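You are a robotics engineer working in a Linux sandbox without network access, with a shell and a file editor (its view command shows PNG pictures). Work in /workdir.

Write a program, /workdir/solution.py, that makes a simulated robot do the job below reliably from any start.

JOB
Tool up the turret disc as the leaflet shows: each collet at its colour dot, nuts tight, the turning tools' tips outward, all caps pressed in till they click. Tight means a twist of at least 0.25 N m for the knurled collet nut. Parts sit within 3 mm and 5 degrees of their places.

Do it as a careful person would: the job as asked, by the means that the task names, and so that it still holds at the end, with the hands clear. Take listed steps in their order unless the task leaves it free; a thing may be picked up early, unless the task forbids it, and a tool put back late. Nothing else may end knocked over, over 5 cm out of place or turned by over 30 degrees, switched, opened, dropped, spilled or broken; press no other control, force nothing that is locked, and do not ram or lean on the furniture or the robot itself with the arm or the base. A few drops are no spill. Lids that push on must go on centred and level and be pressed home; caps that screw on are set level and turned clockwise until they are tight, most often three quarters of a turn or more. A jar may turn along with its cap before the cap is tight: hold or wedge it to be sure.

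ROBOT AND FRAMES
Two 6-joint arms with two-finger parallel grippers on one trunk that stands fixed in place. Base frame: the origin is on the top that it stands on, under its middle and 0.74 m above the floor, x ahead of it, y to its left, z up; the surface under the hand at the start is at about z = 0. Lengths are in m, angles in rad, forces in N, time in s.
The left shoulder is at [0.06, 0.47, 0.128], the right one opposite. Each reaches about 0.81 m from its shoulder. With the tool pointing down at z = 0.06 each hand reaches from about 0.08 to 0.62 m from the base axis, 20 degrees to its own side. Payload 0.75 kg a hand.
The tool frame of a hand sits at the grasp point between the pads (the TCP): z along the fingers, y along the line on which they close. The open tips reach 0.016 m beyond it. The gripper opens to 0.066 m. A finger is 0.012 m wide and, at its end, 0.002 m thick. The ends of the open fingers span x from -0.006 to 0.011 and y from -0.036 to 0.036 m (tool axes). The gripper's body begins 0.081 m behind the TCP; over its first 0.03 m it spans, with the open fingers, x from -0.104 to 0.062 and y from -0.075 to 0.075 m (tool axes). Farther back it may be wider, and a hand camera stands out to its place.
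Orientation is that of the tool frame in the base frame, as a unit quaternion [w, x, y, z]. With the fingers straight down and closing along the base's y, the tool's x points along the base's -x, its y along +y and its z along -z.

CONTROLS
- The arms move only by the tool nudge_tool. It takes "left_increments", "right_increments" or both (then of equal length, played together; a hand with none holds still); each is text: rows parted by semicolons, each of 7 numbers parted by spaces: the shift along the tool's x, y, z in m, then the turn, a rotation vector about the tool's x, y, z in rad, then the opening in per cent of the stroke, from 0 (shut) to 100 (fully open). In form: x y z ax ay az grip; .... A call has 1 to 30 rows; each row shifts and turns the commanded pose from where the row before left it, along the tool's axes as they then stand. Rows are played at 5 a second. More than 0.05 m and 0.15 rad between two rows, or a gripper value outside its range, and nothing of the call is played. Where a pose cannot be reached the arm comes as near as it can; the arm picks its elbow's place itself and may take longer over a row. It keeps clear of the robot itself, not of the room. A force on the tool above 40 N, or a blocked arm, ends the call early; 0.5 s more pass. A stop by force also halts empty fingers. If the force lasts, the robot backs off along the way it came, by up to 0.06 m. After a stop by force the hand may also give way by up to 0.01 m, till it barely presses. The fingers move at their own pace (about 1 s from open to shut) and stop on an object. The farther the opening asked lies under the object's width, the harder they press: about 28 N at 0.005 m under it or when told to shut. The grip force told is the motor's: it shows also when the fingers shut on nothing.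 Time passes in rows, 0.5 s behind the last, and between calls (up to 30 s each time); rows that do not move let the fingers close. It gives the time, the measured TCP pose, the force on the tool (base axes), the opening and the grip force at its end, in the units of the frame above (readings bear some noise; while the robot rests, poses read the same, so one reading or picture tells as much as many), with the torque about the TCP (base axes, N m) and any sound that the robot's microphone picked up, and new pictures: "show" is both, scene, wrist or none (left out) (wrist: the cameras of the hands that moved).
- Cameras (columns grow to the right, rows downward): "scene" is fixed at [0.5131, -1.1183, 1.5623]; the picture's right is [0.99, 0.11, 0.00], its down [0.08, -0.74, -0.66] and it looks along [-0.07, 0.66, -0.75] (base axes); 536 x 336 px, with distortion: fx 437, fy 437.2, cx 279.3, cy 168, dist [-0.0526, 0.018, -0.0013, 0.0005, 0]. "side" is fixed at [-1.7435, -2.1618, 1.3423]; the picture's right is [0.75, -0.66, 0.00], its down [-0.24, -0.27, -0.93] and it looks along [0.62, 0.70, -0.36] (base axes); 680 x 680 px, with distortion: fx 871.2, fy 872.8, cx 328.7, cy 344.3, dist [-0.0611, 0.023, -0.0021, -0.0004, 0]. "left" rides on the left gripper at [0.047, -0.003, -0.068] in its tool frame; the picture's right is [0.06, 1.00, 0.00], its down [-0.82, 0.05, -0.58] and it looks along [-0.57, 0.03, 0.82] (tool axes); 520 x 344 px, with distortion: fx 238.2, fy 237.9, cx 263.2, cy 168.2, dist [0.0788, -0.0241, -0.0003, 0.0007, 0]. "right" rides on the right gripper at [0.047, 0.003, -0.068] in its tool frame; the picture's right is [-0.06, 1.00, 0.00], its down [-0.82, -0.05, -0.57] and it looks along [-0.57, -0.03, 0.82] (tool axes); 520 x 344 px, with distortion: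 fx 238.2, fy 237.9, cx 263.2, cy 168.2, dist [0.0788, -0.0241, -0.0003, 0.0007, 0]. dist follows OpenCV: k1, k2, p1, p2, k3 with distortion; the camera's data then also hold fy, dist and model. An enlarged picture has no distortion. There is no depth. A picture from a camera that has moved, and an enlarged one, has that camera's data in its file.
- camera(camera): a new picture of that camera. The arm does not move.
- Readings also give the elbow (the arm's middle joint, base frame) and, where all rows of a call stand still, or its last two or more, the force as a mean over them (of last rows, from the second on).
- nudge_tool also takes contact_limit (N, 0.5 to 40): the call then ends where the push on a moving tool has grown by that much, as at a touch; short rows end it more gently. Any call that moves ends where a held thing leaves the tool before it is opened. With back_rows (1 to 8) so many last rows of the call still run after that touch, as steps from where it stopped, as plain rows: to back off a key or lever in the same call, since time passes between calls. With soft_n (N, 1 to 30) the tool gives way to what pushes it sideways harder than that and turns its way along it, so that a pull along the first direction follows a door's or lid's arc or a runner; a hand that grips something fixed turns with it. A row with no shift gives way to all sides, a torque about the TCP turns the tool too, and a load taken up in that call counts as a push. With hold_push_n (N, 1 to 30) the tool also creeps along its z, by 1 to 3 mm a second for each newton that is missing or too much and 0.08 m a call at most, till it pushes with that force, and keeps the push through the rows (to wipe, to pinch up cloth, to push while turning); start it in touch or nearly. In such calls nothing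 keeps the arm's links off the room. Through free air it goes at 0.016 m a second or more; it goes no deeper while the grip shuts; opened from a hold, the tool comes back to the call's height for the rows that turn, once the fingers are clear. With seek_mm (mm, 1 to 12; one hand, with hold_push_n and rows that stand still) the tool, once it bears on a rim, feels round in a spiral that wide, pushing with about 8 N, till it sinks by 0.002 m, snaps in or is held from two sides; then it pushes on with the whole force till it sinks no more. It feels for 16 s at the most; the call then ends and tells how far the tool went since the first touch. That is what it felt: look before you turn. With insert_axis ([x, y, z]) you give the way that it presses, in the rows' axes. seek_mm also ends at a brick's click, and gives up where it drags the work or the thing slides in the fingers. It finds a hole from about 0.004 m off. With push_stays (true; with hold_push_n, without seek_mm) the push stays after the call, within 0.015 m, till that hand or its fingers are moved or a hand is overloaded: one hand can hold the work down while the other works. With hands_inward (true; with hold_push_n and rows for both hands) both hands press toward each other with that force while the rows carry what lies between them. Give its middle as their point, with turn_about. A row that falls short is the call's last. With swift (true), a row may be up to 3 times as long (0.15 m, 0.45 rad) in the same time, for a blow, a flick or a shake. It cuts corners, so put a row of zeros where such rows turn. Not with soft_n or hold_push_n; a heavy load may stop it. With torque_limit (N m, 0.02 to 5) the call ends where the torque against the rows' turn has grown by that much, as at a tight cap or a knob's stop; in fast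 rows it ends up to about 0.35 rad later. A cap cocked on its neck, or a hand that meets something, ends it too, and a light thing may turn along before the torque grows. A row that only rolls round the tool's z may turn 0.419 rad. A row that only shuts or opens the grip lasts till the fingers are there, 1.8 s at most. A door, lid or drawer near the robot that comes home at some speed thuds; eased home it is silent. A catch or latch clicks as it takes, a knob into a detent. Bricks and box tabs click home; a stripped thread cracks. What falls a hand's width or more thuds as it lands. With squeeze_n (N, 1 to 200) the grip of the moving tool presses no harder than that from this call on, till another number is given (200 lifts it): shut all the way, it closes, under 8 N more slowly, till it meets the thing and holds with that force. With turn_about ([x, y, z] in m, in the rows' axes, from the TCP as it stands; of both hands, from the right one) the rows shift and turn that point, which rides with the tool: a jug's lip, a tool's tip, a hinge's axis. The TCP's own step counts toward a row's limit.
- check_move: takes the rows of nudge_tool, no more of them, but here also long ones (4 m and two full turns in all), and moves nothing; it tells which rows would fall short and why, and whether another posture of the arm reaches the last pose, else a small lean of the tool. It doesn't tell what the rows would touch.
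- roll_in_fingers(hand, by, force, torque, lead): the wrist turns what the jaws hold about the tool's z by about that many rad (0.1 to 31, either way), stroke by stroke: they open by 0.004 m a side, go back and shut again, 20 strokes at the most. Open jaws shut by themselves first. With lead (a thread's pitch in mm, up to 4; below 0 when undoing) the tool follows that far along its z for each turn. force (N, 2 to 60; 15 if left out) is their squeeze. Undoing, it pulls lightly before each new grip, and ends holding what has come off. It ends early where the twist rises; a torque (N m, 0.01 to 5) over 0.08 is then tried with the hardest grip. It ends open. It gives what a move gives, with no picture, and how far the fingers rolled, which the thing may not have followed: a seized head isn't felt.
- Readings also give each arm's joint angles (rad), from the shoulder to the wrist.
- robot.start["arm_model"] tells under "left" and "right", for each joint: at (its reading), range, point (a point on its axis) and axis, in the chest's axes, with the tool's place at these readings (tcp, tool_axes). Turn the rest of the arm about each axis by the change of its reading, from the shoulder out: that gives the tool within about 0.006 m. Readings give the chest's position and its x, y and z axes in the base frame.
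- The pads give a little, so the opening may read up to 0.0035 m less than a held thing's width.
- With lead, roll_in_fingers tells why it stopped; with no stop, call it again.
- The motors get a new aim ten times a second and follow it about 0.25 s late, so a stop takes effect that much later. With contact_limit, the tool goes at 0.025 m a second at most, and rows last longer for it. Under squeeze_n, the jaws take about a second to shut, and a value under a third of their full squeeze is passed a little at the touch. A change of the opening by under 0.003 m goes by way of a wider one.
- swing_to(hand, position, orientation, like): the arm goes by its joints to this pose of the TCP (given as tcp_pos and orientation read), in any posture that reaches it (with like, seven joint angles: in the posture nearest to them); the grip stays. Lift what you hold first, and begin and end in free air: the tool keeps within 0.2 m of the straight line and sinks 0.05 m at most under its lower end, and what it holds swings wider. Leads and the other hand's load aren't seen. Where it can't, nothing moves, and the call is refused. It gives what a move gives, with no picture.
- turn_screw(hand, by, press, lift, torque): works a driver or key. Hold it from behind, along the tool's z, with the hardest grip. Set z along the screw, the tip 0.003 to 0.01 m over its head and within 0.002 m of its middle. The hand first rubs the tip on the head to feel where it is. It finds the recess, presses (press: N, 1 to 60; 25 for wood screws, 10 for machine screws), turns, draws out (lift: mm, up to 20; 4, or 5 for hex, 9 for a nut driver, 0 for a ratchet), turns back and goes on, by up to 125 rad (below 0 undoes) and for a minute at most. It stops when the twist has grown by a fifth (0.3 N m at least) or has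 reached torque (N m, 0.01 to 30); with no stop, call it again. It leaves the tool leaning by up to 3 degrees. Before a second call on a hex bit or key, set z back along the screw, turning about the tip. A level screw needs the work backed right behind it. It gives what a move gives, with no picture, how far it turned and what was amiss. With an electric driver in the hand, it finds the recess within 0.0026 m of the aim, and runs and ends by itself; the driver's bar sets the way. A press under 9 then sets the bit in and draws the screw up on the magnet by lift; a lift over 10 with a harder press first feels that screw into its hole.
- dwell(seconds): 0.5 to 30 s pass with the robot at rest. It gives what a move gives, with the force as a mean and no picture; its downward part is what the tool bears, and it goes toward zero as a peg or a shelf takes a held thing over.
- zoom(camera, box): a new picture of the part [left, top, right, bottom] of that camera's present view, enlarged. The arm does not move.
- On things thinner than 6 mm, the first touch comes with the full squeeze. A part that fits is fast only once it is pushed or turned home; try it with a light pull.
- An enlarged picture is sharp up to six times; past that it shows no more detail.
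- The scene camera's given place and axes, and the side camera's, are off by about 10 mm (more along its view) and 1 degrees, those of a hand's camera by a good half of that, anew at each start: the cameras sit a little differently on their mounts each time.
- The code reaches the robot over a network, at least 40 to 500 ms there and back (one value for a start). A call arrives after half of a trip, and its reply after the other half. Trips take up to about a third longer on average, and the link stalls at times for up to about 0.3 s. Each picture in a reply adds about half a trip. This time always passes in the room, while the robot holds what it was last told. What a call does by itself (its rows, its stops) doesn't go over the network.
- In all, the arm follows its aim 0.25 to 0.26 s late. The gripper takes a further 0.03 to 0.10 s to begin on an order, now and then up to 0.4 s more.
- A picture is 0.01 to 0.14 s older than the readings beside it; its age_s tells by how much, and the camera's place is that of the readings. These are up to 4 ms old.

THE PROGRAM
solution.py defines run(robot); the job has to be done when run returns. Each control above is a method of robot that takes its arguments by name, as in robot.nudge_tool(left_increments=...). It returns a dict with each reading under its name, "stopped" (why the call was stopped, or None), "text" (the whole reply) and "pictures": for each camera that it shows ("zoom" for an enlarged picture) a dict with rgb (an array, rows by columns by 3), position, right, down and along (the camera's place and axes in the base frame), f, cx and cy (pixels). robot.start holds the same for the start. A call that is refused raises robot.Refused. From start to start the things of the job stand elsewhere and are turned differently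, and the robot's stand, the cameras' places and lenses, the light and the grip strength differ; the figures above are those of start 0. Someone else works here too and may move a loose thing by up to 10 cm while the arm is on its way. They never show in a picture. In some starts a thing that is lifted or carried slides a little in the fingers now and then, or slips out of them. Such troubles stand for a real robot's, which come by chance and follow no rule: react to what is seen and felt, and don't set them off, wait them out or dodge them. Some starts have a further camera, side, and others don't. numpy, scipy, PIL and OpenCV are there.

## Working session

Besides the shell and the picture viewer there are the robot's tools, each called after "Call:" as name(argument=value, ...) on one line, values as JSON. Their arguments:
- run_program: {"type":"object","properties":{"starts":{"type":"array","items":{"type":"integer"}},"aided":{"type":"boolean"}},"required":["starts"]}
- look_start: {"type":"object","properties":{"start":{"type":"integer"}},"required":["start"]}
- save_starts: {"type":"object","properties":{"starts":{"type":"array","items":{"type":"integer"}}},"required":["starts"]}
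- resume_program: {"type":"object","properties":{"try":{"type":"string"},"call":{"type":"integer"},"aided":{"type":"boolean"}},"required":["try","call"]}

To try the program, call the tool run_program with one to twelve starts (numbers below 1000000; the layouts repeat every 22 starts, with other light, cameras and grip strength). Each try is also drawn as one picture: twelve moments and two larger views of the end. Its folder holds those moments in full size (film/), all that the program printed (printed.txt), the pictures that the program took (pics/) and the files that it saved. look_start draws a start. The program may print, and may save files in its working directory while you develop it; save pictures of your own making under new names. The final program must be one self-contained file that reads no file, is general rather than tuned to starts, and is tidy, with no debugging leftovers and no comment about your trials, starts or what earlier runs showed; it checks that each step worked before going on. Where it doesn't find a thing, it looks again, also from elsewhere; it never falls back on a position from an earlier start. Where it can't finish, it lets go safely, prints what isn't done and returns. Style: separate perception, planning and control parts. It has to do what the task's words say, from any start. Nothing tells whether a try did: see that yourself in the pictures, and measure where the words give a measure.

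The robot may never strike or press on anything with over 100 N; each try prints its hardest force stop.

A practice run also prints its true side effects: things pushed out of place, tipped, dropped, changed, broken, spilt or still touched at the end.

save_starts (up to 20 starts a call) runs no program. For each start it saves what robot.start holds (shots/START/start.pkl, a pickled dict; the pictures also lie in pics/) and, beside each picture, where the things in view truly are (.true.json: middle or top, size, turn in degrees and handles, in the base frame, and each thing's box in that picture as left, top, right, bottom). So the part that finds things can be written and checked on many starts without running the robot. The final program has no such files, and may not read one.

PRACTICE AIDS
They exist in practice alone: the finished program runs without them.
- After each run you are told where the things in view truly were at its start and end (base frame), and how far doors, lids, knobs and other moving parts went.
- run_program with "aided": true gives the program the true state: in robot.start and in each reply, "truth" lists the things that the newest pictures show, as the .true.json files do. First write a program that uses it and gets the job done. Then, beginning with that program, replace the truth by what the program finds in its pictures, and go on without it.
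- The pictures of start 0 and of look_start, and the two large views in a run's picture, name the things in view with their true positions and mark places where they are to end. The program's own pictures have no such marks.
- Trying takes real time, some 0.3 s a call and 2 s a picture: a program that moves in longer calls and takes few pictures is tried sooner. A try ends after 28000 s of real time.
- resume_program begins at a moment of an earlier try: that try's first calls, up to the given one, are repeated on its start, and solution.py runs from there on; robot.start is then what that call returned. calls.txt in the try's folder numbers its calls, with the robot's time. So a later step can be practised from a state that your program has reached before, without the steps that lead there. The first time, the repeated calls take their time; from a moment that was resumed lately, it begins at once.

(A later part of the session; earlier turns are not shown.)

```bash
cd /workdir; cat src/d_catalogue.py src/k_clearance.py src/b_kinematics.py | cut -c1-200
```

```text
# =============================================================================
# The job's things (sizes in millimetres, each part from its foot up)
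# =============================================================================

HUB_HEIGHT = 8.5
DISC_LEVEL = 59.8
COLLET_STATIONS = {"red": 2, "yellow": 4, "green": 7}


def station(number, radius=101.7, height=0.0):
    """A station's place on the disc's face, with x pointing outward."""
    return turn(UP, (number - 1) * 45 * DEG) @ shift(radius * MM, 0, height * MM)


def dot(colour):
    return station(COLLET_STATIONS[colour], 46, HUB_HEIGHT)


def disc_shape():
    shape = Shape(4.0).in_colour("grey").prism(regular(8, 133.2), -40, 0, foot=0)
    shape.prism(regular(8, 78), 0, HUB_HEIGHT, foot=0).circle(21, HUB_HEIGHT)
    shape.spacing = 2.5
    for number in range(1, 9):
        shape.circle(10.2, 0, station(number)[:2, 3] / MM)
    for colour in COLLET_STATIONS:
        shape.circle(8.6, HUB_HEIGHT, dot(colour)[:2, 3] / MM, weight=2)
    return shape


def plate_shape():
    shape = Shape(4.0).in_colour("white").prism(rectangle(78.6, 118.9), -36.5, 0, foot=0.3)
    for centre in itertools.product((-42.1, 42.1), (-82.2, 0, 82.2)):
        shape.circle(10.5, 0, centre)
    return shape


def leaflet_shape():
    shape, face = Shape(8.0).in_colour("white"), (-260, 0, 143)
    corners = np.array([(0, -210, 0), (0, 210, 0), (143, 210, 260), (143, -210, 260)])
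    for a, b in zip(corners, np.roll(corners, -1, axis=0)):
        shape.line(a, b, face, face)
    return shape.solid([*corners, (195, -210, 0), (195, 210, 0)])


def mast_shape():
    shape = Shape(6.0).in_colour("grey").lathe([(52, 0), (52, 45)]).in_colour("black").lathe([(45, 45), (34, 115)])
    return shape.solid([(x + back, y, z) for back, z, size in ((0, 100, 22), (-190, 700, 60)) for x, y in regular(8, size)])


def arm_base_shape():
    shape = Shape(5.0).in_colour("black").prism(regular(8, 100), 0, 8).lathe([(66, 8), (63, 80)])
    return shape.lathe([(52, 80), (45, 150)]).box((-185, -60), (-55, 55), (0, 62))


PAD_X = 3.0 * MM
TIP_Z = 16.0 * MM
PAD = shift(PAD_X, 0, TIP_Z - 5 * MM)


@lru_cache(maxsize=None)
def finger_shape(gap):
    """Both fingers in the tool's frame; the edges are those that the camera sees of open ones."""
    shape = Shape(2.0).in_colour("black")
    tip = [(8.1, 0, 16), (8.1, 1.7, 16), (-1.7, 0, 16), (-1.7, 1.7, 16)]
    middle = [(18.9, 3, -29), (18.9, 15.2, -29), (-9.5, 0, -29), (-9.5, 14, -29)]
    root = [(26, 4, -68), (26, 21, -68), (-16, 0, -68), (-16, 21, -68)]
    for side in (1, -1):
        a, b, c = ((np.array(ring) + (0, gap / 2, 0)) * (1, side, 1) for ring in (tip, middle, root))
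        shape.line(a[1], b[1], -UP, -UP).line(a[2], b[2], -UP, -UP)
        shape.line(a[0], a[2], -UP, -UP, 4).line(a[0], a[1], -UP, -UP, 4)
        shape.solid([*a, *b]).solid([*b, *c])
    return shape


@lru_cache(maxsize=None)
def hand_shape(gap):
    """The room that the whole hand takes, a little more than it looks."""
    shape = Shape(5.0).box((-26, 33), (-79, 79), (-109, -66)).box((20, 66), (-22, 22), (-100, -61))
    shape.box((-119, -50), (-31, 31), (-146, -84)).box((-60, 39), (-39, 39), (-235, -95))
    shape.spacing = 2.0
    rings = [((8.1, -2), 1.7, 16), ((22, -25), 27, -45), ((26, -26), 30, -68)]
    for side in (1, -1):
        shape.solid([(x, side * (gap / 2 + y), z) for xs, thickness, z in rings for x in xs for y in (0, thickness)])
    return shape


def cap_shape(colour, stem, neck, head, top, bevel):
    shape = Shape(2.0).in_colour(colour).lathe([(stem, 0), (stem, neck)])
    return shape.lathe([(head, neck), (head, top - bevel), (head - bevel, top)])


def holder_shape(colour):
    shape = Shape(2.5).lathe([(9, 0), (9, 32)], weight=0.5)
    return shape.in_colour(colour).prism(rectangle(23, 23, 2.5), 32, 50)


def collet_shape(colour, mouth):
    shape = Shape(1.5).lathe([(9.5, 0), (12.5, 23.8)], weight=0.5)
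    return shape.in_colour(colour).lathe([(12.5, 23.8), (12.5, 33.2), (11.55, 35)]).circle(mouth, 35)


def drill_shape(colour, radius, length, point):
    shape = Shape(2.0).in_colour(colour).lathe([(radius, 0), (radius, length - point)])
    return shape.solid([(x, y, length - point) for x, y in regular(8, radius * 0.9)] + [(0, 0, length)])


def nut_shape():
    shape = Shape(2.0).in_colour("black").lathe([(20.5, 0), (20.5, 25.1), (19.7, 26)])
    return shape.circle(9.2, 26).circle(16, 0, faces=((0, -1), (0, -1)))


def turning_tool_shape(colour, insert):
    shape = Shape(1.5).in_colour(colour).box((-6, 6), (-6, 6), (0, 66)).box((0, 13.5), (-6, 6), (54, 66))
    corners = np.array([(-6, 0, 0), (6, 0, 0), (6, 0, 54), (13.5, 0, 54), (13.5, 0, 66), (-6, 0, 66)])
    faces, side = [-UP, X_AXIS, -UP, X_AXIS, UP, -X_AXIS], 6 * Y_AXIS
    for i, (a, b) in enumerate(zip(corners, np.roll(corners, -1, axis=0))):
        shape.line(a + side, b + side, faces[i], side).line(a - side, b - side, faces[i], -side)
        shape.line(a - side, a + side, faces[i - 1], faces[i])
    return shape.in_colour("gold").prism(insert, 66, 70).circle(1.9, 70, (11.7, 0), weight=0.5)


class Band(NamedTuple):
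    """A stretch of a part's axis that the fingers can take: round, or flat on `sides` sides."""
    bottom: float
    top: float
    width: float
    sides: int = 0
    cost: float = 0.0


class Kind:
    """A sort of thing.

    symmetry is how often it looks the same in a turn about its axis (0: always).
    rests lists the (tilt, spin) in degrees at which it can lie on a level surface.
    """

    def __init__(self, name, shape, colour, symmetry, rests=((0, 0),), bands=(), level=None):
        self.name, self.shape, self.colour, self.symmetry, self.bands = name, shape, colour, symmetry, bands
        self.rests = []
        for tilt, spin in rests:
            tipped = turn(Y_AXIS, tilt * DEG) @ turn(UP, spin * DEG)
            x, y, _ = apply(tipped, shape.middle)
            height = -apply(tipped, shape.corners)[:, 2].min() if level is None else level
            self.rests.append(shift(-x, -y, height) @ tipped)
        self.level = self.rests[0][2, 3]
        self.stands = np.ptp(shape.corners[shape.corners[:, 2] < MM, 0]) > 11 * MM or len(rests) == 1
        self.free_rests = self.rests if self.stands else self.rests[1:]

    def twins(self, frame, round_count=24):
        """The poses that look the same as the given one."""
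        count = self.symmetry or round_count
        return np.array([frame @ turn(UP, 2 * math.pi * k / count) for k in range(count)])

    def headings(self, rest, step):
        """The turns about the vertical that give different looks to a resting pose."""
        upright = abs(rest[2, 2]) > 0.99
        if upright and not self.symmetry:
            return [0.0]
        return np.arange(0, 2 * math.pi / (self.symmetry if upright else 1) - 1e-6, step)


def tilts(*angles):
    return [(angle, 0) for angle in angles]


DISC = Kind("disc", disc_shape(), "grey", 1, level=DISC_LEVEL * MM)
PLATE = Kind("plate", plate_shape(), "white", 2)
RACK = Kind("rack", Shape(3.0).in_colour("white").prism(rectangle(60.1, 117.9), -29, 0, foot=0.3), "white", 2)
LEAFLET = Kind("leaflet", leaflet_shape(), "white", 1)
MAST = Kind("mast", mast_shape(), "black", 1)
ARM_BASE = Kind("arm base", arm_base_shape(), "black", 1)

BLUE_CAP = Kind("blue cap", cap_shape("blue", 8.8, 13.5, 16, 24.1, 1.55), "blue", 0,
                tilts(0, 62.6, 90, 180), [Band(13.5, 22.5, 32), Band(0, 13.5, 18, cost=1)])
ORANGE_CAP = Kind("orange cap", cap_shape("orange", 19.9, 10.4, 26, 22.8, 2.1), "orange", 0,
                  tilts(0, 60, 90, 180), [Band(10.4, 21, 52), Band(0, 10.4, 39.8, cost=1)])
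CAPS = (BLUE_CAP, ORANGE_CAP)
FLANGE, SHANK = Band(32, 50, 46, 4), Band(0, 32, 18, cost=3)
COLLET_HOLDER = Kind("collet holder", holder_shape("steel").lathe([(16, 50), (16, 73), (15.1, 74)]).circle(13, 74),
                     "steel", 4,
                     tilts(0, 66.4, 90, 108, 180), [FLANGE, Band(50, 73, 32, cost=1.5), SHANK])
TURNING_HOLDER = Kind("turning holder", holder_shape("black").prism(rectangle(16, 16), 50, 74).outline(rectangle(7.2, 7.2), 74),
                      "black", 4, tilts(0, 66.4, 90, 106, 180), [FLANGE, Band(50, 74, 32, 4), SHANK])
HOLDERS = (COLLET_HOLDER, TURNING_HOLDER)
COLLETS = {colour: Kind(colour + " collet", collet_shape(colour, mouth), colour, 0, tilts(0, 86, 180),
                        [Band(22, 34, 25), Band(0, 20, 22.5, cost=2)])
           for colour, mouth in (("red", 5.2), ("yellow", 6.2), ("green", 7.2))}
SPOT_DRILL = Kind("spot drill", drill_shape("gold", 4, 66, 4), "gold", 0, tilts(0, 90), [Band(0, 62, 8)])
TWIST_DRILL = Kind("twist drill", drill_shape("black", 5, 76, 3), "black", 0, tilts(0, 90), [Band(0, 73, 10)])
REAMER = Kind("reamer", drill_shape("steel", 6, 74, 1), "steel", 0, tilts(0, 90), [Band(0, 73, 12)])
NUT = Kind("nut", nut_shape(), "black", 0, tilts(0, 90, 180), [Band(0, 25, 41.5)])
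NUT_OPENING = 54
NUT_LEAD = 1.7
TOOL_RESTS = [(0, 0), (90, 90), (90, -90), (90, 180), (76, 0)]
TOOL_BANDS = [Band(0, 65, 12, 4)]
FACING_TOOL = Kind("facing tool", turning_tool_shape("black", [(23.1, 0), (12, 5.7), (1.9, 0), (12, -5.7)]), "black", 1,
                   TOOL_RESTS, TOOL_BANDS)
THREADING_TOOL = Kind("threading tool", turning_tool_shape("steel", [(21.5, 0), (7.2, 5.9), (7.2, -5.9)]), "steel", 1,
                      TOOL_RESTS, TOOL_BANDS)

# The rack has one row of holes for the collets and one for the tools: where a thing's foot is in each.
RACK_ROWS = [(tuple(COLLETS.values()), [shift(-33 * MM, y * MM, -9 * MM) for y in (-75, 0, 75)]),
             ((SPOT_DRILL, TWIST_DRILL, REAMER, FACING_TOOL, THREADING_TOOL),
              [shift(32.5 * MM, y * MM, -25 * MM) for y in (-96, -48, 0, 48, 96)])]
RACKED = [kind for row, _ in RACK_ROWS for kind in row]


class Step(NamedTuple):
    """One part's fitting: its station (0: the middle), and its foot's height above the disc there.

    entry is how far it is let in, and proud how much of that is left when its own weight has done its part;
    over is how far before that it is already passing round something.
    """
    kind: Kind
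    number: int
    height: float
    entry: float
    proud: float = 0.0
    seat: Kind = DISC
    over: float = 0.0

    @property
    def place(self):
        return station(self.number, height=self.height) if self.number else shift(z=self.height * MM)

    def __str__(self):
        return f"the {self.kind.name} " + (f"at station {self.number}" if self.number else "in the middle")


DRILLS = {"green": REAMER, "yellow": TWIST_DRILL, "red": SPOT_DRILL}
STEPS = ([Step(ORANGE_CAP, 0, 0, 8.5, 2)]
         + [Step(BLUE_CAP, number, -11, 11, 2) for number in (3, 6, 8)]
         + [Step(COLLET_HOLDER, number, -32, 32) for number in (4, 2, 7)]
         + [Step(TURNING_HOLDER, number, -32, 32) for number in (5, 1)]
         + [Step(COLLETS[colour], COLLET_STATIONS[colour], 18.4, 24, 0, COLLET_HOLDER) for colour in COLLETS]
         + [Step(DRILLS[colour], COLLET_STATIONS[colour], 18, 35.4, 0, COLLETS[colour]) for colour in COLLETS]
         + [Step(NUT, number, 31, 17, 5.5, COLLET_HOLDER, 49) for number in (7, 4, 2)]
         + [Step(FACING_TOOL, 1, 18, 24, 0, TURNING_HOLDER), Step(THREADING_TOOL, 5, 18, 24, 0, TURNING_HOLDER)])
PARTS = [step.kind for step in STEPS]
# =============================================================================
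# Planning: clearance and paths
# =============================================================================

ROOMY = 0.03
TRAVEL_HEIGHT = 0.095


class Obstacles:
    """The table, the given (shape, pose) bodies, and tool poses that have not worked."""

    def __init__(self, bodies, table=True, setbacks=()):
        self.table, self.setbacks = table, setbacks
        self.bodies = [(shape, inverse(frame), apply(frame, shape.skin)) for shape, frame in bodies]
        self.centres = np.array([apply(frame, shape.middle) for shape, frame in bodies]).reshape(-1, 3)
        self.radii = np.array([shape.radius for shape, _ in bodies])

    def clearance(self, shape, frame):
        """The smallest gap between a shape and the obstacles, counted up to ROOMY."""
        corners, back = apply(frame, shape.corners), inverse(frame)
        gap = min(ROOMY, corners[:, 2].min()) if self.table else ROOMY
        bounds = shape.distance_to(apply(back, self.centres)) - self.radii
        for i in np.argsort(bounds):
            if bounds[i] > gap or gap < -ROOMY / 10:
                break
            other, into, skin = self.bodies[i]
            local = apply(back, skin)
            local = local[((local > shape.bounds[0] - gap) & (local < shape.bounds[1] + gap)).all(axis=1)]
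            gap = min(gap, other.distance_to(apply(into, corners)).min(), shape.distance_to(local).min(initial=gap))
        return gap

    def wariness(self, tools):
        """A cost for each tool pose that is like one that has not worked."""
        costs = np.zeros(len(tools))
        for failed in self.setbacks:
            local = inverse(failed) @ tools
            costs += 2 * ((np.linalg.norm(local[:, :3, 3], axis=1) < 0.02) & (local[:, 2, 2] > 0.95) & (local[:, 1, 1] > 0.8))
        return costs

    def clearance_along(self, moving, tools):
        """The smallest gap over some tool poses; moving lists (shape, pose in the tool)."""
        gap = ROOMY
        for tool in tools:
            for shape, frame in moving:
                gap = min(gap, self.clearance(shape, tool @ frame))
            if gap < 0:
                break
        return gap


def line(start, end, step=0.012):
    count = int(np.linalg.norm(end[:3, 3] - start[:3, 3]) / step) + 2
    return [blend(start, end, share) for share in np.linspace(0, 1, count)]


def arc(chain, start, end, step=0.06):
    """Tool poses on the way that the joints take from one pose to another."""
    a, b = chain.joints_for(start), chain.joints_for(end)
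    count = int((np.abs(b - a) * (1, 1, 0.8, 0.5, 0.5, 0.3)).max() / step) + 2
    return [chain.links(q)[2] for q in np.linspace(a, b, count)]


def raised(chain, tool, height):
    """The pose lifted, and drawn in toward the shoulder as far as the arm's length needs."""
    longest = np.clip(chain.stretch(tool), 0.935, 0.97)
    tool = shift(z=height) @ tool
    inward = unit((chain.shoulder - tool[:3, 3]) * (1, 1, 0))
    for _ in range(50):
        if chain.stretch(tool) > longest:
            tool = shift(*inward * 5 * MM) @ tool
    return tool


def plan_path(chain, obstacles, moving, start, end, lowest):
    """Waypoints, joined by joint moves, that lead from start to end with room to spare; or None.

    All but short ways keep the hand and its load above the given height.
    """
    at_ends = np.array([min(0.018, obstacles.clearance_along(moving, [tool])) for tool in (start, end)])

    def is_clear(a, b, share=1.0):
        for tool in arc(chain, a, b)[1:]:
            away = np.array([np.linalg.norm(tool[:3, 3] - place[:3, 3]) for place in (start, end)])
            need = min(0.018, *(at_ends - 0.2 * np.abs(at_ends) - MM + 0.1 * away))
            if obstacles.clearance_along(moving, [tool]) < min(need, share * need):
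                return False
        return True

    def above(tool, level):
        rise = level - min(apply(tool @ frame, shape.corners)[:, 2].min() for shape, frame in moving)
        return [raised(chain, tool, rise)] if rise > 0.01 else []

    if np.abs(chain.joints_for(start) - chain.joints_for(end)).max() < 0.2 and is_clear(start, end):
        return [end]
    for share, level in itertools.product((1, 0.4, 0.1), (lowest, 0.14, 0.19, 0.24, 0.29)):
        out, back = above(start, max(level, lowest)), above(end, max(level, lowest))
        between = (start[:3, 3] + end[:3, 3]) / 2
        upright = raised(chain, pose(between * (1, 1, 0), POINTING_DOWN[:3, :3]), level + 0.1)
        for stops in (out + back, out + [upright] + back):
            if all(is_clear(p, q, share) for p, q in zip([start] + stops, stops + [end])):
                return stops + [end]
    return None
# =============================================================================
# Geometry: the arms
# =============================================================================

class Chain:
    """One arm's kinematics, and the calibration that turns readings into true poses."""

    # Joint offsets, joint sag per N m, then the camera's shift and turn on its mount.
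    ERROR_SPREAD = np.array([1 * DEG, 0.5 * DEG, 0.5 * DEG, 3 * DEG, 2 * DEG, 3 * DEG]
                            + [0.001 * DEG, 0.05 * DEG, 0.1 * DEG, 0.3 * DEG, 0.3 * DEG, 0.3 * DEG]
                            + [4 * MM, 4 * MM, 8 * MM, 0.5 * DEG, 0.5 * DEG, 0.5 * DEG])

    def __init__(self, start, side):
        model = start["arm_model"][side]
        joints = [0, 1, 3, 4, 5, 6]
        points = np.array(model["point"])[joints] + start["chest position"]
        mirror = math.copysign(1, model["axis"][0][2])
        self.side = side
        self.signs = np.array([mirror, 1, 1, mirror, 1, mirror])
        self.limits = np.sort(np.array(model["range"])[joints] * self.signs[:, None], axis=1)
        self.shoulder = points[1]
        self.upper = np.linalg.norm(points[2] - points[1])
        self.fore = np.linalg.norm(points[4] - points[2])
        self.hand = np.linalg.norm(np.add(model["tcp"], start["chest position"]) - points[4])
        elbow = points[2] - points[1]
        outward = rot(UP * mirror * model["at"][0]) @ X_AXIS
        self.crank = math.atan2(elbow @ outward, elbow[2]) - model["at"][1]
        self.mount = inverse(self.read_tool(start)) @ View(start["pictures"][side]).frame
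        self.errors = np.zeros(len(self.ERROR_SPREAD))
        self.calibrated = False
        self.camera_gains = np.ones(3, np.float32)

    def read_tool(self, reply):
        w, x, y, z = reply[self.side + "_orientation"]
        return pose(reply[self.side + "_tcp_pos"], Rotation.from_quat([x, y, z, w]).as_matrix())

    def read_joints(self, reply):
        return np.delete(reply[self.side + "_joint angles"], 2) * self.signs

    def links(self, q):
        """A point on each joint's axis, the axes, and the tool's pose."""
        yawed = rot(UP * q[0])
        elbow = self.shoulder + yawed @ rot(Y_AXIS * (q[1] + self.crank))[:, 2] * self.upper
        fore = yawed @ rot(Y_AXIS * (q[1] + q[2]))
        wrist = elbow + fore[:, 2] * self.fore
        rolled = fore @ rot(UP * q[3])
        tool = rolled @ rot(Y_AXIS * q[4]) @ rot(UP * q[5])
        points = np.array([self.shoulder, self.shoulder, elbow, wrist, wrist, wrist])
        axes = np.array([UP, yawed[:, 1], yawed[:, 1], fore[:, 2], rolled[:, 1], tool[:, 2]])
        return points, axes, pose(wrist + tool[:, 2] * self.hand, tool)

    def stretch(self, tools):
        """How far the wrist is from the shoulder, as a share of the straight arm."""
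        wrists = tools[..., :3, 3] - tools[..., :3, 2] * self.hand - self.shoulder
        return np.linalg.norm(wrists, axis=-1) / (self.upper + self.fore)

    def joints_for(self, tools):
        """Joint angles for one or many poses, elbow up and wrist unflipped; the nearest if out of reach."""
        x, y, z = np.moveaxis(tools[..., :3, 3] - tools[..., :3, 2] * self.hand - self.shoulder, -1, 0)
        span = np.clip(self.stretch(tools), 0.02, 1 - 1e-6) * (self.upper + self.fore)
        slope = np.arctan2(np.hypot(x, y), z)
        upper = slope - np.arccos((span ** 2 + self.upper ** 2 - self.fore ** 2) / (2 * span * self.upper))
        fore = slope + np.arccos((span ** 2 + self.fore ** 2 - self.upper ** 2) / (2 * span * self.fore))
        yaw = np.arctan2(y, x)
        across = np.stack([-np.sin(yaw), np.cos(yaw), 0 * yaw], axis=-1)
        along = np.stack([np.cos(yaw) * np.sin(fore), np.sin(yaw) * np.sin(fore), np.cos(fore)], axis=-1)
        wrist = np.stack([np.cross(across, along), across, along], axis=-2) @ tools[..., :3, :3]
        return np.stack([yaw, upper - self.crank, fore - upper + self.crank,
                         np.arctan2(wrist[..., 1, 2], wrist[..., 0, 2]), np.arccos(np.clip(wrist[..., 2, 2], -1, 1)),
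                         np.arctan2(wrist[..., 2, 1], -wrist[..., 2, 0])], axis=-1)

    def strain(self, tools, heavy=False, leeway=0):
        """How awkward each pose is for the arm; infinite where it should not go, unless there is leeway.

        In a nearly straight arm the joints' friction reads as a large force, the more so under a heavy load.
        """
        q, stretch, margin = self.joints_for(tools), self.stretch(tools), 0.16 - 0.07 * leeway
        inside = ((q > self.limits[:, 0] + margin) & (q < self.limits[:, 1] - margin)).all(axis=-1)
        possible = (inside & (stretch < 0.977 + 0.01 * leeway) & (q[..., 4] > (15 - 3 * leeway) * DEG)
                    & (np.abs(q[..., 0]) < 2.2))
        cost = (ramp(stretch, 0.9, 0.945 if heavy else 0.975) * 3 + ramp(q[..., 4], 40 * DEG, 14 * DEG) * 2
                + ramp(np.abs(q[..., 3]), 0.8, 2.9) * 2 + ramp(np.abs(q[..., 5]), 0.5, 2.9) * 0.6)
        return np.where(possible, cost, np.inf)

    def correction(self, q, errors):
        """The motion, in the base frame, from the pose that is read to the true one."""
        points, axes, tool = self.links(q)
        shoulder, elbow, wrist = points[1:4]
        centres = np.array([shoulder, 0.4 * shoulder + 0.6 * elbow, 0.65 * elbow + 0.35 * wrist,
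                            0.15 * elbow + 0.85 * wrist, 0.75 * wrist + 0.25 * tool[:3, 3],
                            apply(tool, (-0.01, 0, -0.09))])
        weights = np.array([0, 7.7, 3.1, 4.0, 2.0, 6.4])
        carried = np.cumsum(weights[::-1])[::-1, None]
        moments = np.cumsum((centres * weights[:, None])[::-1], axis=0)[::-1] - points * carried
        torques = moments[:, 0] * axes[:, 1] - moments[:, 1] * axes[:, 0]
        motion = np.eye(4)
        for point, axis, angle in zip(points, axes, errors[:6] + errors[6:12] * torques):
            turned = rot(axis * angle)
            motion = motion @ pose(point - turned @ point, turned)
        return motion

    def true_tool(self, read, q):
        return self.correction(q, self.errors) @ read

    def true_mount(self, errors=None):
        return self.mount @ twist((self.errors if errors is None else errors)[12:])

    def true_camera(self, read, q, errors=None):
        errors = self.errors if errors is None else errors
        return self.correction(q, errors) @ read @ twist(errors[12:])

    def reading_for(self, true):
        """The pose that must be read for the tool to be truly at the given one."""
        read = true
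        for _ in range(3):
            read = inverse(self.correction(self.joints_for(read), self.errors)) @ true
        return read
```

```bash
cd /workdir; rm -rf tmp/src_ctx10; cp -r src tmp/src_ctx10; cat src/m_lookout.py src/o_strokes.py src/e_fitting.py; cat tmp/mk.sh tmp/devlog.py tmp/e15.py tmp/ed.py
```

```text
# =============================================================================
# Planning: where to look from
# =============================================================================

VANTAGE_HEIGHT = 0.31


def vantage(chain, reach, azimuth=0, pitch=0, roll=0):
    """A tool pose well above everything on the table; the angles are in degrees."""
    return (shift(*chain.shoulder[:2]) @ turn(UP, azimuth * DEG) @ shift(reach, 0, VANTAGE_HEIGHT)
            @ turn(Y_AXIS, -pitch * DEG) @ turn(UP, roll * DEG) @ POINTING_DOWN)


@lru_cache(maxsize=None)
def vantages(chain):
    grid = itertools.product((0.15, 0.22, 0.3, 0.38, 0.45, 0.52), range(-105, 106, 15), (-20, -5, 10, 25), range(-90, 91, 45))
    tools = np.array([vantage(chain, *values) for values in grid])
    return tools[(chain.strain(tools) < 2) & (np.abs(tools[:, 1, 3]) < 0.72) & (tools[:, 0, 3] > 0.03)]


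def ring_round(spot, radius):
    return spot + np.pad(regular(6, radius), ((0, 0), (0, 1)))


class Lookout:
    """Chooses poses from which a hand's camera shows some places, each time from a new side.

    lens is any view of that camera with open fingers. A place is a few points that are to be seen together.
    stale lists points that were looked from in vain.
    """

    def __init__(self, lens, places, bodies, stale=()):
        self.chain, self.places, self.bodies = lens.chain, np.array(places), bodies
        self.obstacles = Obstacles(bodies)
        self.tools = vantages(self.chain)
        self.joints = self.chain.joints_for(self.tools)
        cameras = self.tools @ self.chain.true_mount()
        self.eyes = cameras[:, :3, 3]
        spots = (self.places.reshape(-1, 3) - self.eyes[:, None]) @ cameras[:, :3, :3]
        shown = lens.shows(lens.project(spots).reshape(-1, 2), border=14) & (spots[..., 2].ravel() > 0.1)
        offsets = self.places.mean(axis=1) - self.eyes[:, None]
        self.rays = unit(offsets)
        self.merits = (shown.reshape(len(self.tools), len(self.places), -1).all(axis=2) * self.rays[..., 2] ** 2
                       * (0.33 / np.linalg.norm(offsets, axis=-1)) ** 2)
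        self.merits /= 1 + np.exp(-np.square((self.eyes[:, None] - np.reshape(stale, (-1, 3))) / 0.06).sum(axis=2)).sum(axis=1)[:, None]
        self.wanted = np.ones(len(self.places))
        self.checked = set()

    def check(self, i):
        self.checked.add(i)
        self.merits[i] *= self.obstacles.clearance(hand_shape(66), self.tools[i]) > 0.025
        for shape, frame in self.bodies:
            back = inverse(frame)
            hidden = shape.hides(apply(back, self.places.reshape(-1, 3)), apply(back, self.eyes[i]))
            self.merits[i] *= 1 - hidden.reshape(len(self.places), -1).mean(axis=1)

    def next(self, tool):
        """The best pose to look from next, or None."""
        travel = 1 + 0.15 * np.abs(self.joints - self.chain.joints_for(tool)).max(axis=1)
        while True:
            gains = self.merits @ self.wanted / travel
            best = gains.argmax()
            if gains[best] < 0.01:
                return None
            if best in self.checked:
                break
            self.check(best)
        self.seen = self.merits[best].copy()
        self.wanted *= np.exp(-2.5 * self.seen)
        self.merits *= 1 - (self.seen > 0) * np.exp(-np.square(self.rays - self.rays[best]).sum(axis=-1) / 0.12)
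        return self.tools[best]
# =============================================================================
# Planning: turning a nut
# =============================================================================

STROKE_STEP = 15 * DEG


def plan_stroke(chains, obstacles, frame):
    """The best chain, and its run of tool poses clockwise round a seated nut; (None, None) if no hand gets at it."""
    best = (np.inf, None, None)
    for pitch, chain in itertools.product(sorted(range(-35, 36, 5), key=abs), chains):
        if 0.08 * abs(pitch) > best[0]:
            break
        grasp = pitched(17 * MM, 0, pitch * DEG, 7 * MM) @ shift(2 * MM)
        tools = np.array([frame @ turn(UP, -k * STROKE_STEP) @ grasp for k in range(24)])
        costs = np.maximum(chain.strain(tools), chain.strain(tools @ shift(z=-BACK_OFF * 0.7)))
        for k in np.flatnonzero(np.isfinite(costs)):
            room = obstacles.clearance_along(hand_at(NUT_OPENING), way_in(tools[k]))
            costs[k] += 1.5 * ramp(room, 8 * MM, 2 * MM) if room > 2 * MM else np.inf
        joints = chain.joints_for(tools)
        for first, count in itertools.product(range(24), range(3, 16)):
            run = np.arange(first, first + count) % 24
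            cost = 0.08 * abs(pitch) + costs[run].max() + 12 / (count - 1)
            if cost < best[0] and np.abs(np.diff(joints[run], axis=0)).max() < 0.45:
                best = (cost, chain, tools[run])
    return best[1:]


def stroke_from(tool, tools):
    """Waypoints, a quarter turn apart at most, from where the tool is on a run of poses to its end."""
    here = np.argmin([abs(wrap(heading(other) - heading(tool))) for other in tools])
    return list(tools[np.linspace(here, len(tools) - 1, (len(tools) - here) // 7 + 2)[1:].round().astype(int)])
class Fit:
    """A pose found from pictures: how well the edges bear it out, and how well it is pinned down."""

    def __init__(self, frame, support, seen, information):
        self.frame = frame
        self.support = support           # share of the visible edges that were found
        self.seen = seen                 # how many edge points were in view
        self.information = information   # on a twist in the body's own frame


def fit_pose(shape, frame, views, reaches, spread, axes=np.eye(3), others=(), prior=None):
    """Refine a pose so that the shape's edges lie on those of the pictures.

    reaches gives each round's search distance in metres. spread is how far the pose may
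    be from the prior, as three shifts of its middle and three turns along the given axes.
    """
    prior = frame if prior is None else prior
    to_hinge = adjoint(inverse(pose(shape.middle, prior[:3, :3].T @ axes)))
    stiffness = to_hinge.T @ np.diag(1 / np.square(spread)) @ to_hinge
    sights = [(view, inverse(view.frame)) for view in views]
    for reach in reaches:
        matches, seen = [], 0.0
        for view, into in sights:
            local = into @ frame
            pixels = max(2.0, reach * view.focal[0] / max(apply(local, shape.middle)[2], 0.03))
            *match, weights = match_edges(view, shape, local, pixels, [(s, into @ f) for s, f in others])
            matches.append((view, into, pixels, *match))
            seen += weights.sum()
        for _ in range(2):
            information, pull, found = np.zeros((6, 6)), np.zeros(6), 0.0
            for view, into, pixels, points, normals, targets, weights in matches:
                local = into @ frame
                spots = apply(local, points)
                misses = ((view.project(spots) - targets) * normals).sum(1)
                slopes = np.column_stack([normals, -(normals * spots[:, :2]).sum(1) / spots[:, 2]])
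                slopes = (slopes * view.focal[0] / spots[:, 2:]) @ local[:3, :3]
                slopes = np.hstack([slopes, np.cross(points, slopes)])
                trust = weights / (1 + (misses / (0.45 * pixels)) ** 2) ** 2
                noise = max(1.5, 0.6 * pixels) ** 2
                information += slopes.T @ (slopes * trust[:, None]) / noise
                pull += slopes.T @ (trust * misses) / noise
                found += trust.sum()
            pull += stiffness @ untwist(inverse(prior) @ frame)
            frame = frame @ twist(-np.linalg.solve(information + stiffness, pull))
    return Fit(frame, found / max(seen, 1e-6), seen, information)
#!/bin/bash
# usage: mk.sh [extra.py]  -> solution.py = src/*.py (+ extra)
cd /workdir; python - "$@" <<'P'
import glob,sys
parts=[open(f).read().strip('\n') for f in sorted(glob.glob('src/*.py'))+sys.argv[1:]]
open('solution.py','w').write('\n\n\n'.join(parts)+'\n')
P
python -m py_compile solution.py && wc -l solution.py
import pickle, time, traceback, base64, zlib, os
np.set_printoptions(precision=1, suppress=True, linewidth=200)
LOG=[]; CALLS=[0]; STATES={}; START={}
KINDS={k.name:k for k in [DISC,PLATE,RACK,LEAFLET,MAST,ARM_BASE,*PARTS]}
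_call=Link.call
def _logged(self, control, **a):
    r=_call(self, control, **a); CALLS[0]+=1
    LOG.append((CALLS[0],control,a,{k:v for k,v in r.items() if k!='pictures'},{k:{n:x for n,x in p.items() if n!='rgb'} for k,p in r.get('pictures',{}).items()}))
    return r
Link.call=_logged
FITS=[]
def checkpoint(crew,tag=''):
    th=crew.world.things
    STATES[CALLS[0]]=dict(tag=tag,things=[(t.kind.name,{k:(th.index(v) if isinstance(v,Thing) else v) for k,v in vars(t).items() if k not in('kind','shape')}) for t in th],on_table=crew.world.on_table.copy(),
       arms=[dict(errors=a.chain.errors.copy(),gains=a.chain.camera_gains,lead=a.command.copy(),opening=a.opening,held=th.index(a.held) if a.held else None,grip=a.grip,grasp=a.grasp and tuple(a.grasp._replace(family=()))) for a in crew.arms],reply={k:v for k,v in crew.link.reply.items() if k!='pictures'})
def savelog(name='log.pkl'): open('dev.txt','w').write('\n'.join(DEV)+'\n'); pickle.dump(dict(start=START,log=LOG,states=STATES,fits=FITS),open(name,'wb'))
class _Start:
    def __init__(s,start): s.start=start
def make_crew(robot):
    if 'RESUME' not in globals():
        START.update(robot.start); START['pictures']={k:dict(p,rgb=np.zeros_like(p['rgb'])) for k,p in robot.start['pictures'].items() if k in('left','right')}
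        return Crew(robot),False
    start,n,S=pickle.loads(zlib.decompress(base64.b64decode(RESUME))); START.update(start); CALLS[0]=n
    crew=Crew(_Start(start)); crew.link.robot=robot; crew.link.reply={**start,**S['reply'],**robot.start}; crew.lowest=TRAVEL_HEIGHT
    crew.world.things=th=[Thing(KINDS[n],d['frame']) for n,d in S['things']]; crew.world.on_table=S['on_table']
    for t,(n,d) in zip(th,S['things']):
        vars(t).update(d)
    for a,d in zip(crew.arms,S['arms']):
        a.chain.errors=d['errors']; a.chain.camera_gains=d['gains']; a.chain.calibrated=True; a.lens.relocate(); a.command=d['lead']; a.opening=d['opening']; a.grip=d['grip']; a.grasp=d.get('grasp') and Grasp(*d['grasp']); a.held=None if d['held'] is None else th[d['held']]
    return crew,True
def note(view,things,tag):
    im=view.rgb[:,:,::-1].copy()
    for k,(shape,F) in enumerate(things):
        _,px,_,_=outline_in(view,shape,inverse(view.frame)@F)
        for u,v in px: cv2.circle(im,(int(round(u)),int(round(v))),0,[(0,0,255),(0,255,255),(255,0,255)][k%3],-1)
    cv2.imwrite('n%04d_%s.png'%(CALLS[0],tag),im)
def said(r): return ' / '.join(l for l in r['text'].split('\n') if not l.startswith(('left_','right_','chest','t:','left joints','right joints')))

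def mm(v): return np.round(np.asarray(v)/MM,1)
def tw(T): v=untwist(T); return np.r_[v[:3]/MM,v[3:]/DEG].round(1)
DEV=[]
def say(*a):
    DEV.append(' '.join(map(str,('[%d]'%CALLS[0],*a))))
def desc(h):
    if h.chain is None: return '-'
    G=h.grasp.frame; return '%s p%d h%.0f w%d c%.1f o%d'%(h.chain.side[0],angle_between(G[:3,2],-UP)/DEG*(1 if G[2,0]>=0 else -1),apply(G,(PAD_X,0,TIP_Z))[2]*1000,h.grasp.width,h.cost,h.opening)
def hook(owner,name):
    def deco(f):
        old=getattr(owner,name) if owner else globals()[name]
        new=lambda *a,**k: f(old,*a,**k)
        if owner: setattr(owner,name,staticmethod(new) if isinstance(vars(owner)[name],staticmethod) else new)
        else: globals()[name]=new
    return deco
@hook(None,'sight_resting')
def _(old,world,view,thing):
    sc,F=old(world,view,thing); note(view,[(thing.shape,F)],'pre'); FITS.append((CALLS[0],'pre',F,thing.kind.name)); say(' pre %.2f'%sc,mm(apply(F,thing.shape.middle)-thing.middle)); return sc,F
@hook(None,'sight_held')
def _(old,view,tool,shape,grip,*a,**k):
    f=old(view,tool,shape,grip,*a,**k); g=inverse(tool)@f.frame; note(view,[(shape,f.frame)],'held')
    FITS.append((CALLS[0],'held',f.frame)); say(' held %.2f/%d'%(f.support,f.seen),mm(apply(g,shape.middle)-apply(grip,shape.middle)),rotvec(g[:3,:3]@grip[:3,:3].T)/DEG); return f
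@hook(None,'sight_fixed')
def _(old,world,view,thing,frame):
    f=old(world,view,thing,frame); note(view,[(thing.shape,f.frame)]+[(t.shape,t.frame) for t in world.things if t.frame[2,3]>.06 and t.kind in PARTS and not t.fitted],'seat')
    say(' seat %s %.2f/%d'%(thing.kind.name,f.support,f.seen),mm(apply(f.frame,thing.shape.middle)-apply(frame,thing.shape.middle))); return f
@hook(None,'sight_offered')
def _(old,view,thing,*a):
    f=old(view,thing,*a); note(view,[(thing.shape,f.frame)],'offer'); say(' offer %.2f/%d'%(f.support,f.seen),mm(apply(f.frame,thing.shape.middle)-thing.middle)); return f
@hook(Handler,'pick')
def _(old,s,thing,hold): say('pick',thing.kind.name,mm(thing.middle),'up %.1f'%thing.frame[2,2],desc(hold)); return old(s,thing,hold)
@hook(Handler,'grab')
def _(old,s,arm,thing,grasp):
    old(s,arm,thing,grasp); say(' grabbed gap %.1f'%arm.gap,tw(inverse(thing.frame@grasp.frame)@arm.tool))
@hook(Handler,'set_down')
def _(old,s,hold): checkpoint(s.crew,'set'); say('set down',mm(hold.frame[:3,3]),'up %.1f'%hold.frame[2,2],desc(hold)); return old(s,hold)
@hook(Handler,'hand_over')
def _(old,s,a,b): checkpoint(s.crew,'over'); say('hand over',mm(a.frame[:3,3]),desc(a),'|',desc(b)); return old(s,a,b)
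@hook(Fitter,'insert')
def _(old,s,hold): checkpoint(s.crew,'ins'); say('insert',s.step,desc(hold)); return old(s,hold)
@hook(Fitter,'tighten')
def _(old,s,nut): checkpoint(s.crew,'screw'); return old(s,nut)
@hook(Job,'persist')
def _(old,s,what,attempt):
    checkpoint(s.crew,str(what)); say('==',what,'t=%.0f'%s.crew.link.reply['t'],'real %.0f'%(time.time()-BEGUN)); savelog(); return old(s,what,attempt)
class Abort(BaseException): pass
BUDGET=[2400,14]; TROUBLES=[]; BEGUN=time.time()
import signal
def _alarm(*a): raise Abort('no call for long')
signal.signal(signal.SIGALRM,_alarm); signal.alarm(200)
@hook(Job,'recover')
def _(old,s,trouble):
    TROUBLES.append(trouble); say('TROUBLE',trouble); checkpoint(s.crew,'trouble')
    if len(TROUBLES)>BUDGET[1]: raise Abort()
    return old(s,trouble)
@hook(Link,'call')
def _(old,s,control,**a):
    if len(LOG)>BUDGET[0] or time.time()-BEGUN>3600: raise Abort()
    signal.alarm(200)
    r=old(s,control,**a)
    if r.get('heard') or r.get('stopped'): say('   ',r.get('heard') or '',(r.get('stopped') or '')[:70])
    return r
TRACE=[]
@hook(Arm,'send')
def _(old,s,*a,**k):
    r=old(s,*a,**k)
    if s.held: TRACE.append((s.held.frame.copy(),s.force[2]))
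    return r
@hook(Fitter,'lower')
def _(old,s,arm,probe):
    del TRACE[:]; ok=old(s,arm,probe); T=s.error@s.place; ax=np.array([np.cross(arm.tool[:3,1],UP),arm.tool[:3,1],UP])
    rows=['%.1f,%.1f,%.0f'%tuple(ax@(F-T)[:3,3]/MM)+('(%.0fN)'%l if l>4 else '') for F,l in TRACE if (F-T)[2,3]<(s.step.entry+s.step.over+20)*MM]
    say(' lower',ok,probe,' '.join(rows)); return ok
@hook(Fitter,'sight_seat')
def _(old,s,arm): s.error=old(s,arm); return s.error
@hook(None,'sight_seated')
def _(old,world,views,thing,guesses,floor):
    sc,F=old(world,views,thing,guesses,floor); note(views[0],[(thing.shape,F)],'done'); FITS.append((CALLS[0],'done',F,thing.kind.name))
    say(' done %.2f'%sc,mm(apply(F,thing.shape.middle)-apply(guesses[1],thing.shape.middle)),'tilt %.1f'%(angle_between(F[:3,2],UP)/DEG)); return sc,F
@hook(Arm,'move')
def _(old,s,*a,**k):
    h=heading(s.tool); r=old(s,*a,**k)
    if 'torque_limit' in k: say('  stroke %.0f tz %.2f'%(wrap(heading(s.tool)-h)/DEG,s.torque[2]),s.force,'gap %.1f'%s.gap,mm(s.tool[:3,3]))
    return r
@hook(Fitter,'wrench')
def _(old,s,arm,nut,friction):
    n=len(LOG); ok=old(s,arm,nut,friction); say('  wrench',ok,'friction %.2f'%friction,' '.join('%.2f'%c[3][arm.side+'_wrist_torque'][2] for c in LOG[n:])); return ok
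_run=run
def run(robot):
    START.update(robot.start); START['pictures']={k:dict(p,rgb=np.zeros_like(p['rgb'])) for k,p in robot.start['pictures'].items() if k in('left','right')}
    try: _run(robot)
    except (Exception,Abort): traceback.print_exc()
    signal.alarm(0); savelog(); print('calls',CALLS[0],'troubles',len(TROUBLES),'real %.0f'%(time.time()-BEGUN))
def sub(path,*pairs):
    path='/workdir/src/'+path if '/' not in path else path
    s=open(path).read()
    for a,b in pairs:
        assert s.count(a)==1,(path,a,s.count(a))
        s=s.replace(a,b)
    open(path,'w').write(s)
```

```bash
cd /workdir; cat tmp/rv.py tmp/t66.py tmp/t67.py tmp/t15.py tmp/t44.py tmp/t60.py; ls runs | tail -20
```

```text
exec(open('/workdir/tmp/dev.py').read())
KINDS={k.name:k for k in [DISC,PLATE,RACK,LEAFLET,MAST,ARM_BASE,*PARTS]}
class Run:
    def __init__(s,name):
        s.dir='/workdir/runs/'+name; s.D=D=pickle.load(open(s.dir+'/log.pkl','rb'))
        files=sorted((f for f in glob.glob(s.dir+'/pics/*.png') if int(os.path.basename(f).split('_')[0])>0),key=lambda f:int(os.path.basename(f).split('_')[0]))
        calls=[c for c in D['log'] if c[4]]; files=files[len(files)-len(calls):] if len(files)>len(calls) and D['log'][0][0]>1 else files
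        s.files={c[0]:f for c,f in zip(calls,files)}; s.log={c[0]:c for c in D['log']}
        s.chains={k:Chain(D['start'],k) for k in('left','right')}
        if D['states']:
            for c,d in zip(s.chains.values(),list(D['states'].values())[-1]['arms']): c.errors=d['errors']; c.camera_gains=d['gains']; c.calibrated=True
    def reply(s,n):
        r=dict(s.D['start'])
        for k in range(n-6,n+1):
            if k in s.log: r.update(s.log[k][3])
        return r
    def side(s,n): return s.log[n][2]['camera']
    def view(s,n):
        c=s.log[n]; p=dict(list(c[4].values())[0],rgb=cv2.imread(s.files[n])[:,:,::-1].copy())
        return HandView(p,s.chains[s.side(n)],s.reply(n))
    def tool(s,n,side=None):
        c=s.chains[side or s.side(n)]; r=c.read_tool(s.reply(n)); return c.true_tool(r,c.joints_for(r))
    def state(s,n): return s.D['states'][max(k for k in s.D['states'] if k<=n)]
    def world(s,n):
        S=s.state(n); W=World(s.chains.values()); W.things=[Thing(KINDS[k],d['frame']) for k,d in S['things']]; W.on_table=S['on_table']
        for t,(k,d) in zip(W.things,S['things']): vars(t).update(d)
        return W
    def notes(s,tag): return sorted(int(os.path.basename(f)[1:5]) for f in glob.glob(s.dir+'/n*_%s.png'%tag))
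    def held(s,n):
        S=s.state(n); a=S['arms'][s.side(n)=='right']
        return (KINDS[S['things'][a['held']][0]],a['grip'],a['grasp']) if a['held'] is not None else (None,None,None)
def big(view,items,scale=2,crop=None):
    im=(np.clip((view.rgb[:,:,::-1]/255.)**0.6,0,1)*255).astype(np.uint8)
    im=cv2.resize(im,None,fx=scale,fy=scale,interpolation=cv2.INTER_CUBIC)
    for k,(shape,F) in enumerate(items):
        for u,v in (outline_in(view,shape,inverse(view.frame)@F)[1]+.5)*scale-.5: cv2.circle(im,(int(round(u)),int(round(v))),1,[(0,0,255),(0,255,255),(255,0,255)][k%3],-1)
    return im
exec(open('/workdir/tmp/t64.py').read().split("for name,a,b")[0])
R=Run('035_start136'); W=R.world(1149); th=W.all_of(FACING_TOOL)[0]; W.things.remove(th)
ns=[n for n in R.files if 1149<n<1260]; print([(n,R.log[n][1][0]+R.side(n)[0]) for n in ns])
P=np.array([0.494,-0.483,0.01]); ims=[]; views=[]
for n in ns:
    v=R.view(n); px=v.pixels(P[None])
    if v.shows(px)[0] and len(ims)<12:
        u,w=px[0].astype(int); s=int(0.06*v.focal[0]/np.linalg.norm(v.frame[:3,3]-P)); im=np.pad(big(v,[],1),((s,s),(s,s),(0,0)))[w:w+2*s,u:u+2*s]; im=cv2.resize(im,(300,300),interpolation=cv2.INTER_CUBIC); cv2.putText(im,str(n),(3,15),0,.5,(0,255,255),1); ims.append(im); views.append((n,v))
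grid(ims,4)
print(W.on_table[int((0.494+.2)/.005),int((-0.483+.8)/.005)])
wide=[v for n,v in views if R.log[n][1]=='camera'][:6]
S=Search(W,wide); print(S.seeds(FACING_TOOL,4)); sc,F=S.identify(FACING_TOOL,P*(1,1,0)); print(sc,F[:3])
exec(open('/workdir/tmp/t64.py').read().split("for name,a,b")[0])
R=Run('035_start137'); ims=[]
for n in (624,661):
    v=R.view(n); kind,grip,g=R.held(n); tool=R.tool(n); res=[]
    for x,y,z in itertools.product((-4,-2,0,2,4),(-2,0,2),(-6,-3,0,3,6)):
        f=fit_pose(kind.shape,tool@shift(x*MM,y*MM,z*MM)@grip,[v],np.array((3,2,1.4,1,.7,.5))*MM,[3*MM,3*MM,3*MM,3*DEG,4*DEG,3*DEG],tool[:3,:3])
        G=inverse(tool)@f.frame; res.append((f.support,(apply(G,kind.shape.middle)-apply(grip,kind.shape.middle))/MM,rotvec(G[:3,:3]@grip[:3,:3].T)/DEG,f.frame))
    res.sort(key=lambda r:-r[0])
    for r in res[:12:3]: print(n,'%.2f'%r[0],r[1],r[2])
    ims.append(big(v,[(kind.shape,res[0][3]),(kind.shape,tool@grip)],2))
grid(ims,2)
exec(open('/workdir/tmp/sv.py').read())
def desc(h,rise=0.04):
    if h.chain is None: return '-'
    G=h.grasp.frame; return '%s p%d h%.0f w%d c%.1f s%.3f'%(h.chain.side[0],h.grasp.family[2],apply(G,(PAD_X,0,TIP_Z))[2]*1000,h.grasp.width,h.cost,h.chain.stretch(shift(z=rise)@h.tool))
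first=int(os.environ.get('FROM',0))
for st in map(int,sys.argv[1:]):
    C,V,D=load(st); E=pickle.load(open('tmp/world%d.pkl'%st,'rb')); W=World(C.values()); del V
    for n,f in E['things'][3:]: W.add(KINDS[n],f)
    W.on_table=E.get('on_table',W.on_table)
    disc=W.all_of(DISC)[0].frame; rack=W.all_of(RACK)[0].frame
    if rack[1,0]>0.7 or abs(rack[1,0])<0.7 and rack[0,0]<0: rack=rack@turn(UP,np.pi)
    for row,holes in RACK_ROWS:
        for k,h in zip(row,holes[::-1]): W.add(k,rack@h@turn(UP,np.pi))
    print(st,disc[:2,3],'rack',rack[:2,3],round(heading(rack)/DEG)); T0=time.time(); ways=Counter()
    for n,step in enumerate(STEPS):
        c=[t for t in W.all_of(step.kind) if not t.fitted]
        if not c: continue
        th=c[0]
        if n>=first:
            t0=time.time()
            R=[Router(W,list(C.values()),step,t,disc@step.place) for t in c]
            rs=[r.direct(r.picks) for r in R]; k=int(np.argmin([r.cost for r in rs])); route=rs[k]; d=route.cost; t1=time.time()
            for i,r in enumerate(R):
                b=r.indirect(r.picks,route)
                if b is not route: route,k=b,i
            th=c[k]; ways[route.way]+=1; rise=(step.entry+step.over+HOVER)*MM if route.way=='seat' else 0.03
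            top=max([h.chain.stretch(shift(z=z)@h.tool) for h,z in((route.start,.04),(route.end,rise)) if h.chain],default=1)
            if route.cost>float(os.environ.get('MIN',0)) or top>(0.945 if step.kind in HOLDERS else 0.965): print('  %-24s d%.1f %s %.1f'%(str(step)[4:].replace('at station ',''),d,route.way,route.cost),desc(route.start),'|',desc(route.end,rise),'|',desc(route.taker,0),'' if route.way!='table' else 'up%.1f'%route.end.frame[2,2],'%.0f+%.0fs'%(t1-t0,time.time()-t1))
        th.frame=disc@step.place; th.fitted=True
    print('  time %.0f'%(time.time()-T0),dict(ways),flush=True)
exec(open('/workdir/tmp/rv.py').read())
np.set_printoptions(precision=1,suppress=True,linewidth=200)
R=Run(sys.argv[1]); a,b=int(sys.argv[2]),int(sys.argv[3]); side=sys.argv[4] if len(sys.argv)>4 else 'left'; ch=R.chains[side]
prev=None; ref=R.tool(b,side)
for k in range(a,b+1):
    c=R.log[k]; r=R.reply(k); rows=c[2].get(side+'_increments',''); T=R.tool(k,side); q=ch.joints_for(ch.read_tool(r))
    M=np.eye(4)
    for x in rows.split(';') if rows else []:
        v=np.array(x.split(),float); M=M@pose(v[:3],rot(v[3:6]))
    if prev is not None:
        print(k,c[1][:5],'%2d'%len(rows.split(';')),'cmd',prev[0][:3,:3]@M[:3,3]*1000,prev[0][:3,:3]@rotvec(M[:3,:3])/DEG,'got',(T-prev[0])[:3,3]*1000,rotvec(T[:3,:3]@prev[0][:3,:3].T)/DEG,'dq',(q-prev[1])*1000,'pos',T[:3,3]*1000,'F',np.array(r[side+'_wrist_force']),c[3].get('stopped') or '')
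    prev=T,q
print(q/DEG)
exec(open('/workdir/tmp/rv.py').read())
import re
for name in sys.argv[1:]:
    R=Run(name); L=open(R.dir+'/dev.txt').read().split('\n'); cur=None; out=[]
    for l in L:
        m=re.match(r'\[(\d+)\] insert the (.*) ([lr]) (p-?\d+)',l)
        if m: cur=[m.group(2).replace('at station ',''),m.group(3),m.group(4),[],None]; out.append(cur)
        m=re.match(r'\[(\d+)\]  lower (True|False) \(.*?\)(.*)',l)
        if m and cur:
            n=int(m.group(1)); side='left' if cur[1]=='l' else 'right'
            cur[3].append('T' if m.group(2)=='True' else 'F' if m.group(3).strip() else '0'); cur[4]=R.chains[side].stretch(R.tool(n,side))
    print(name,' | '.join('%s %s%s %.2f %s'%(c[0],c[1],c[2],c[4] or 0,''.join(c[3])) for c in out))
025_start134
025_start135
025_start136
026_start134
027_start134
028_start134
029_start134
029_start135
029_start136
030_start134
031_start134
031_start136
032_start134
033_start134
033_start136
034_start134
035_start134
035_start136
035_start137
035_start138
```

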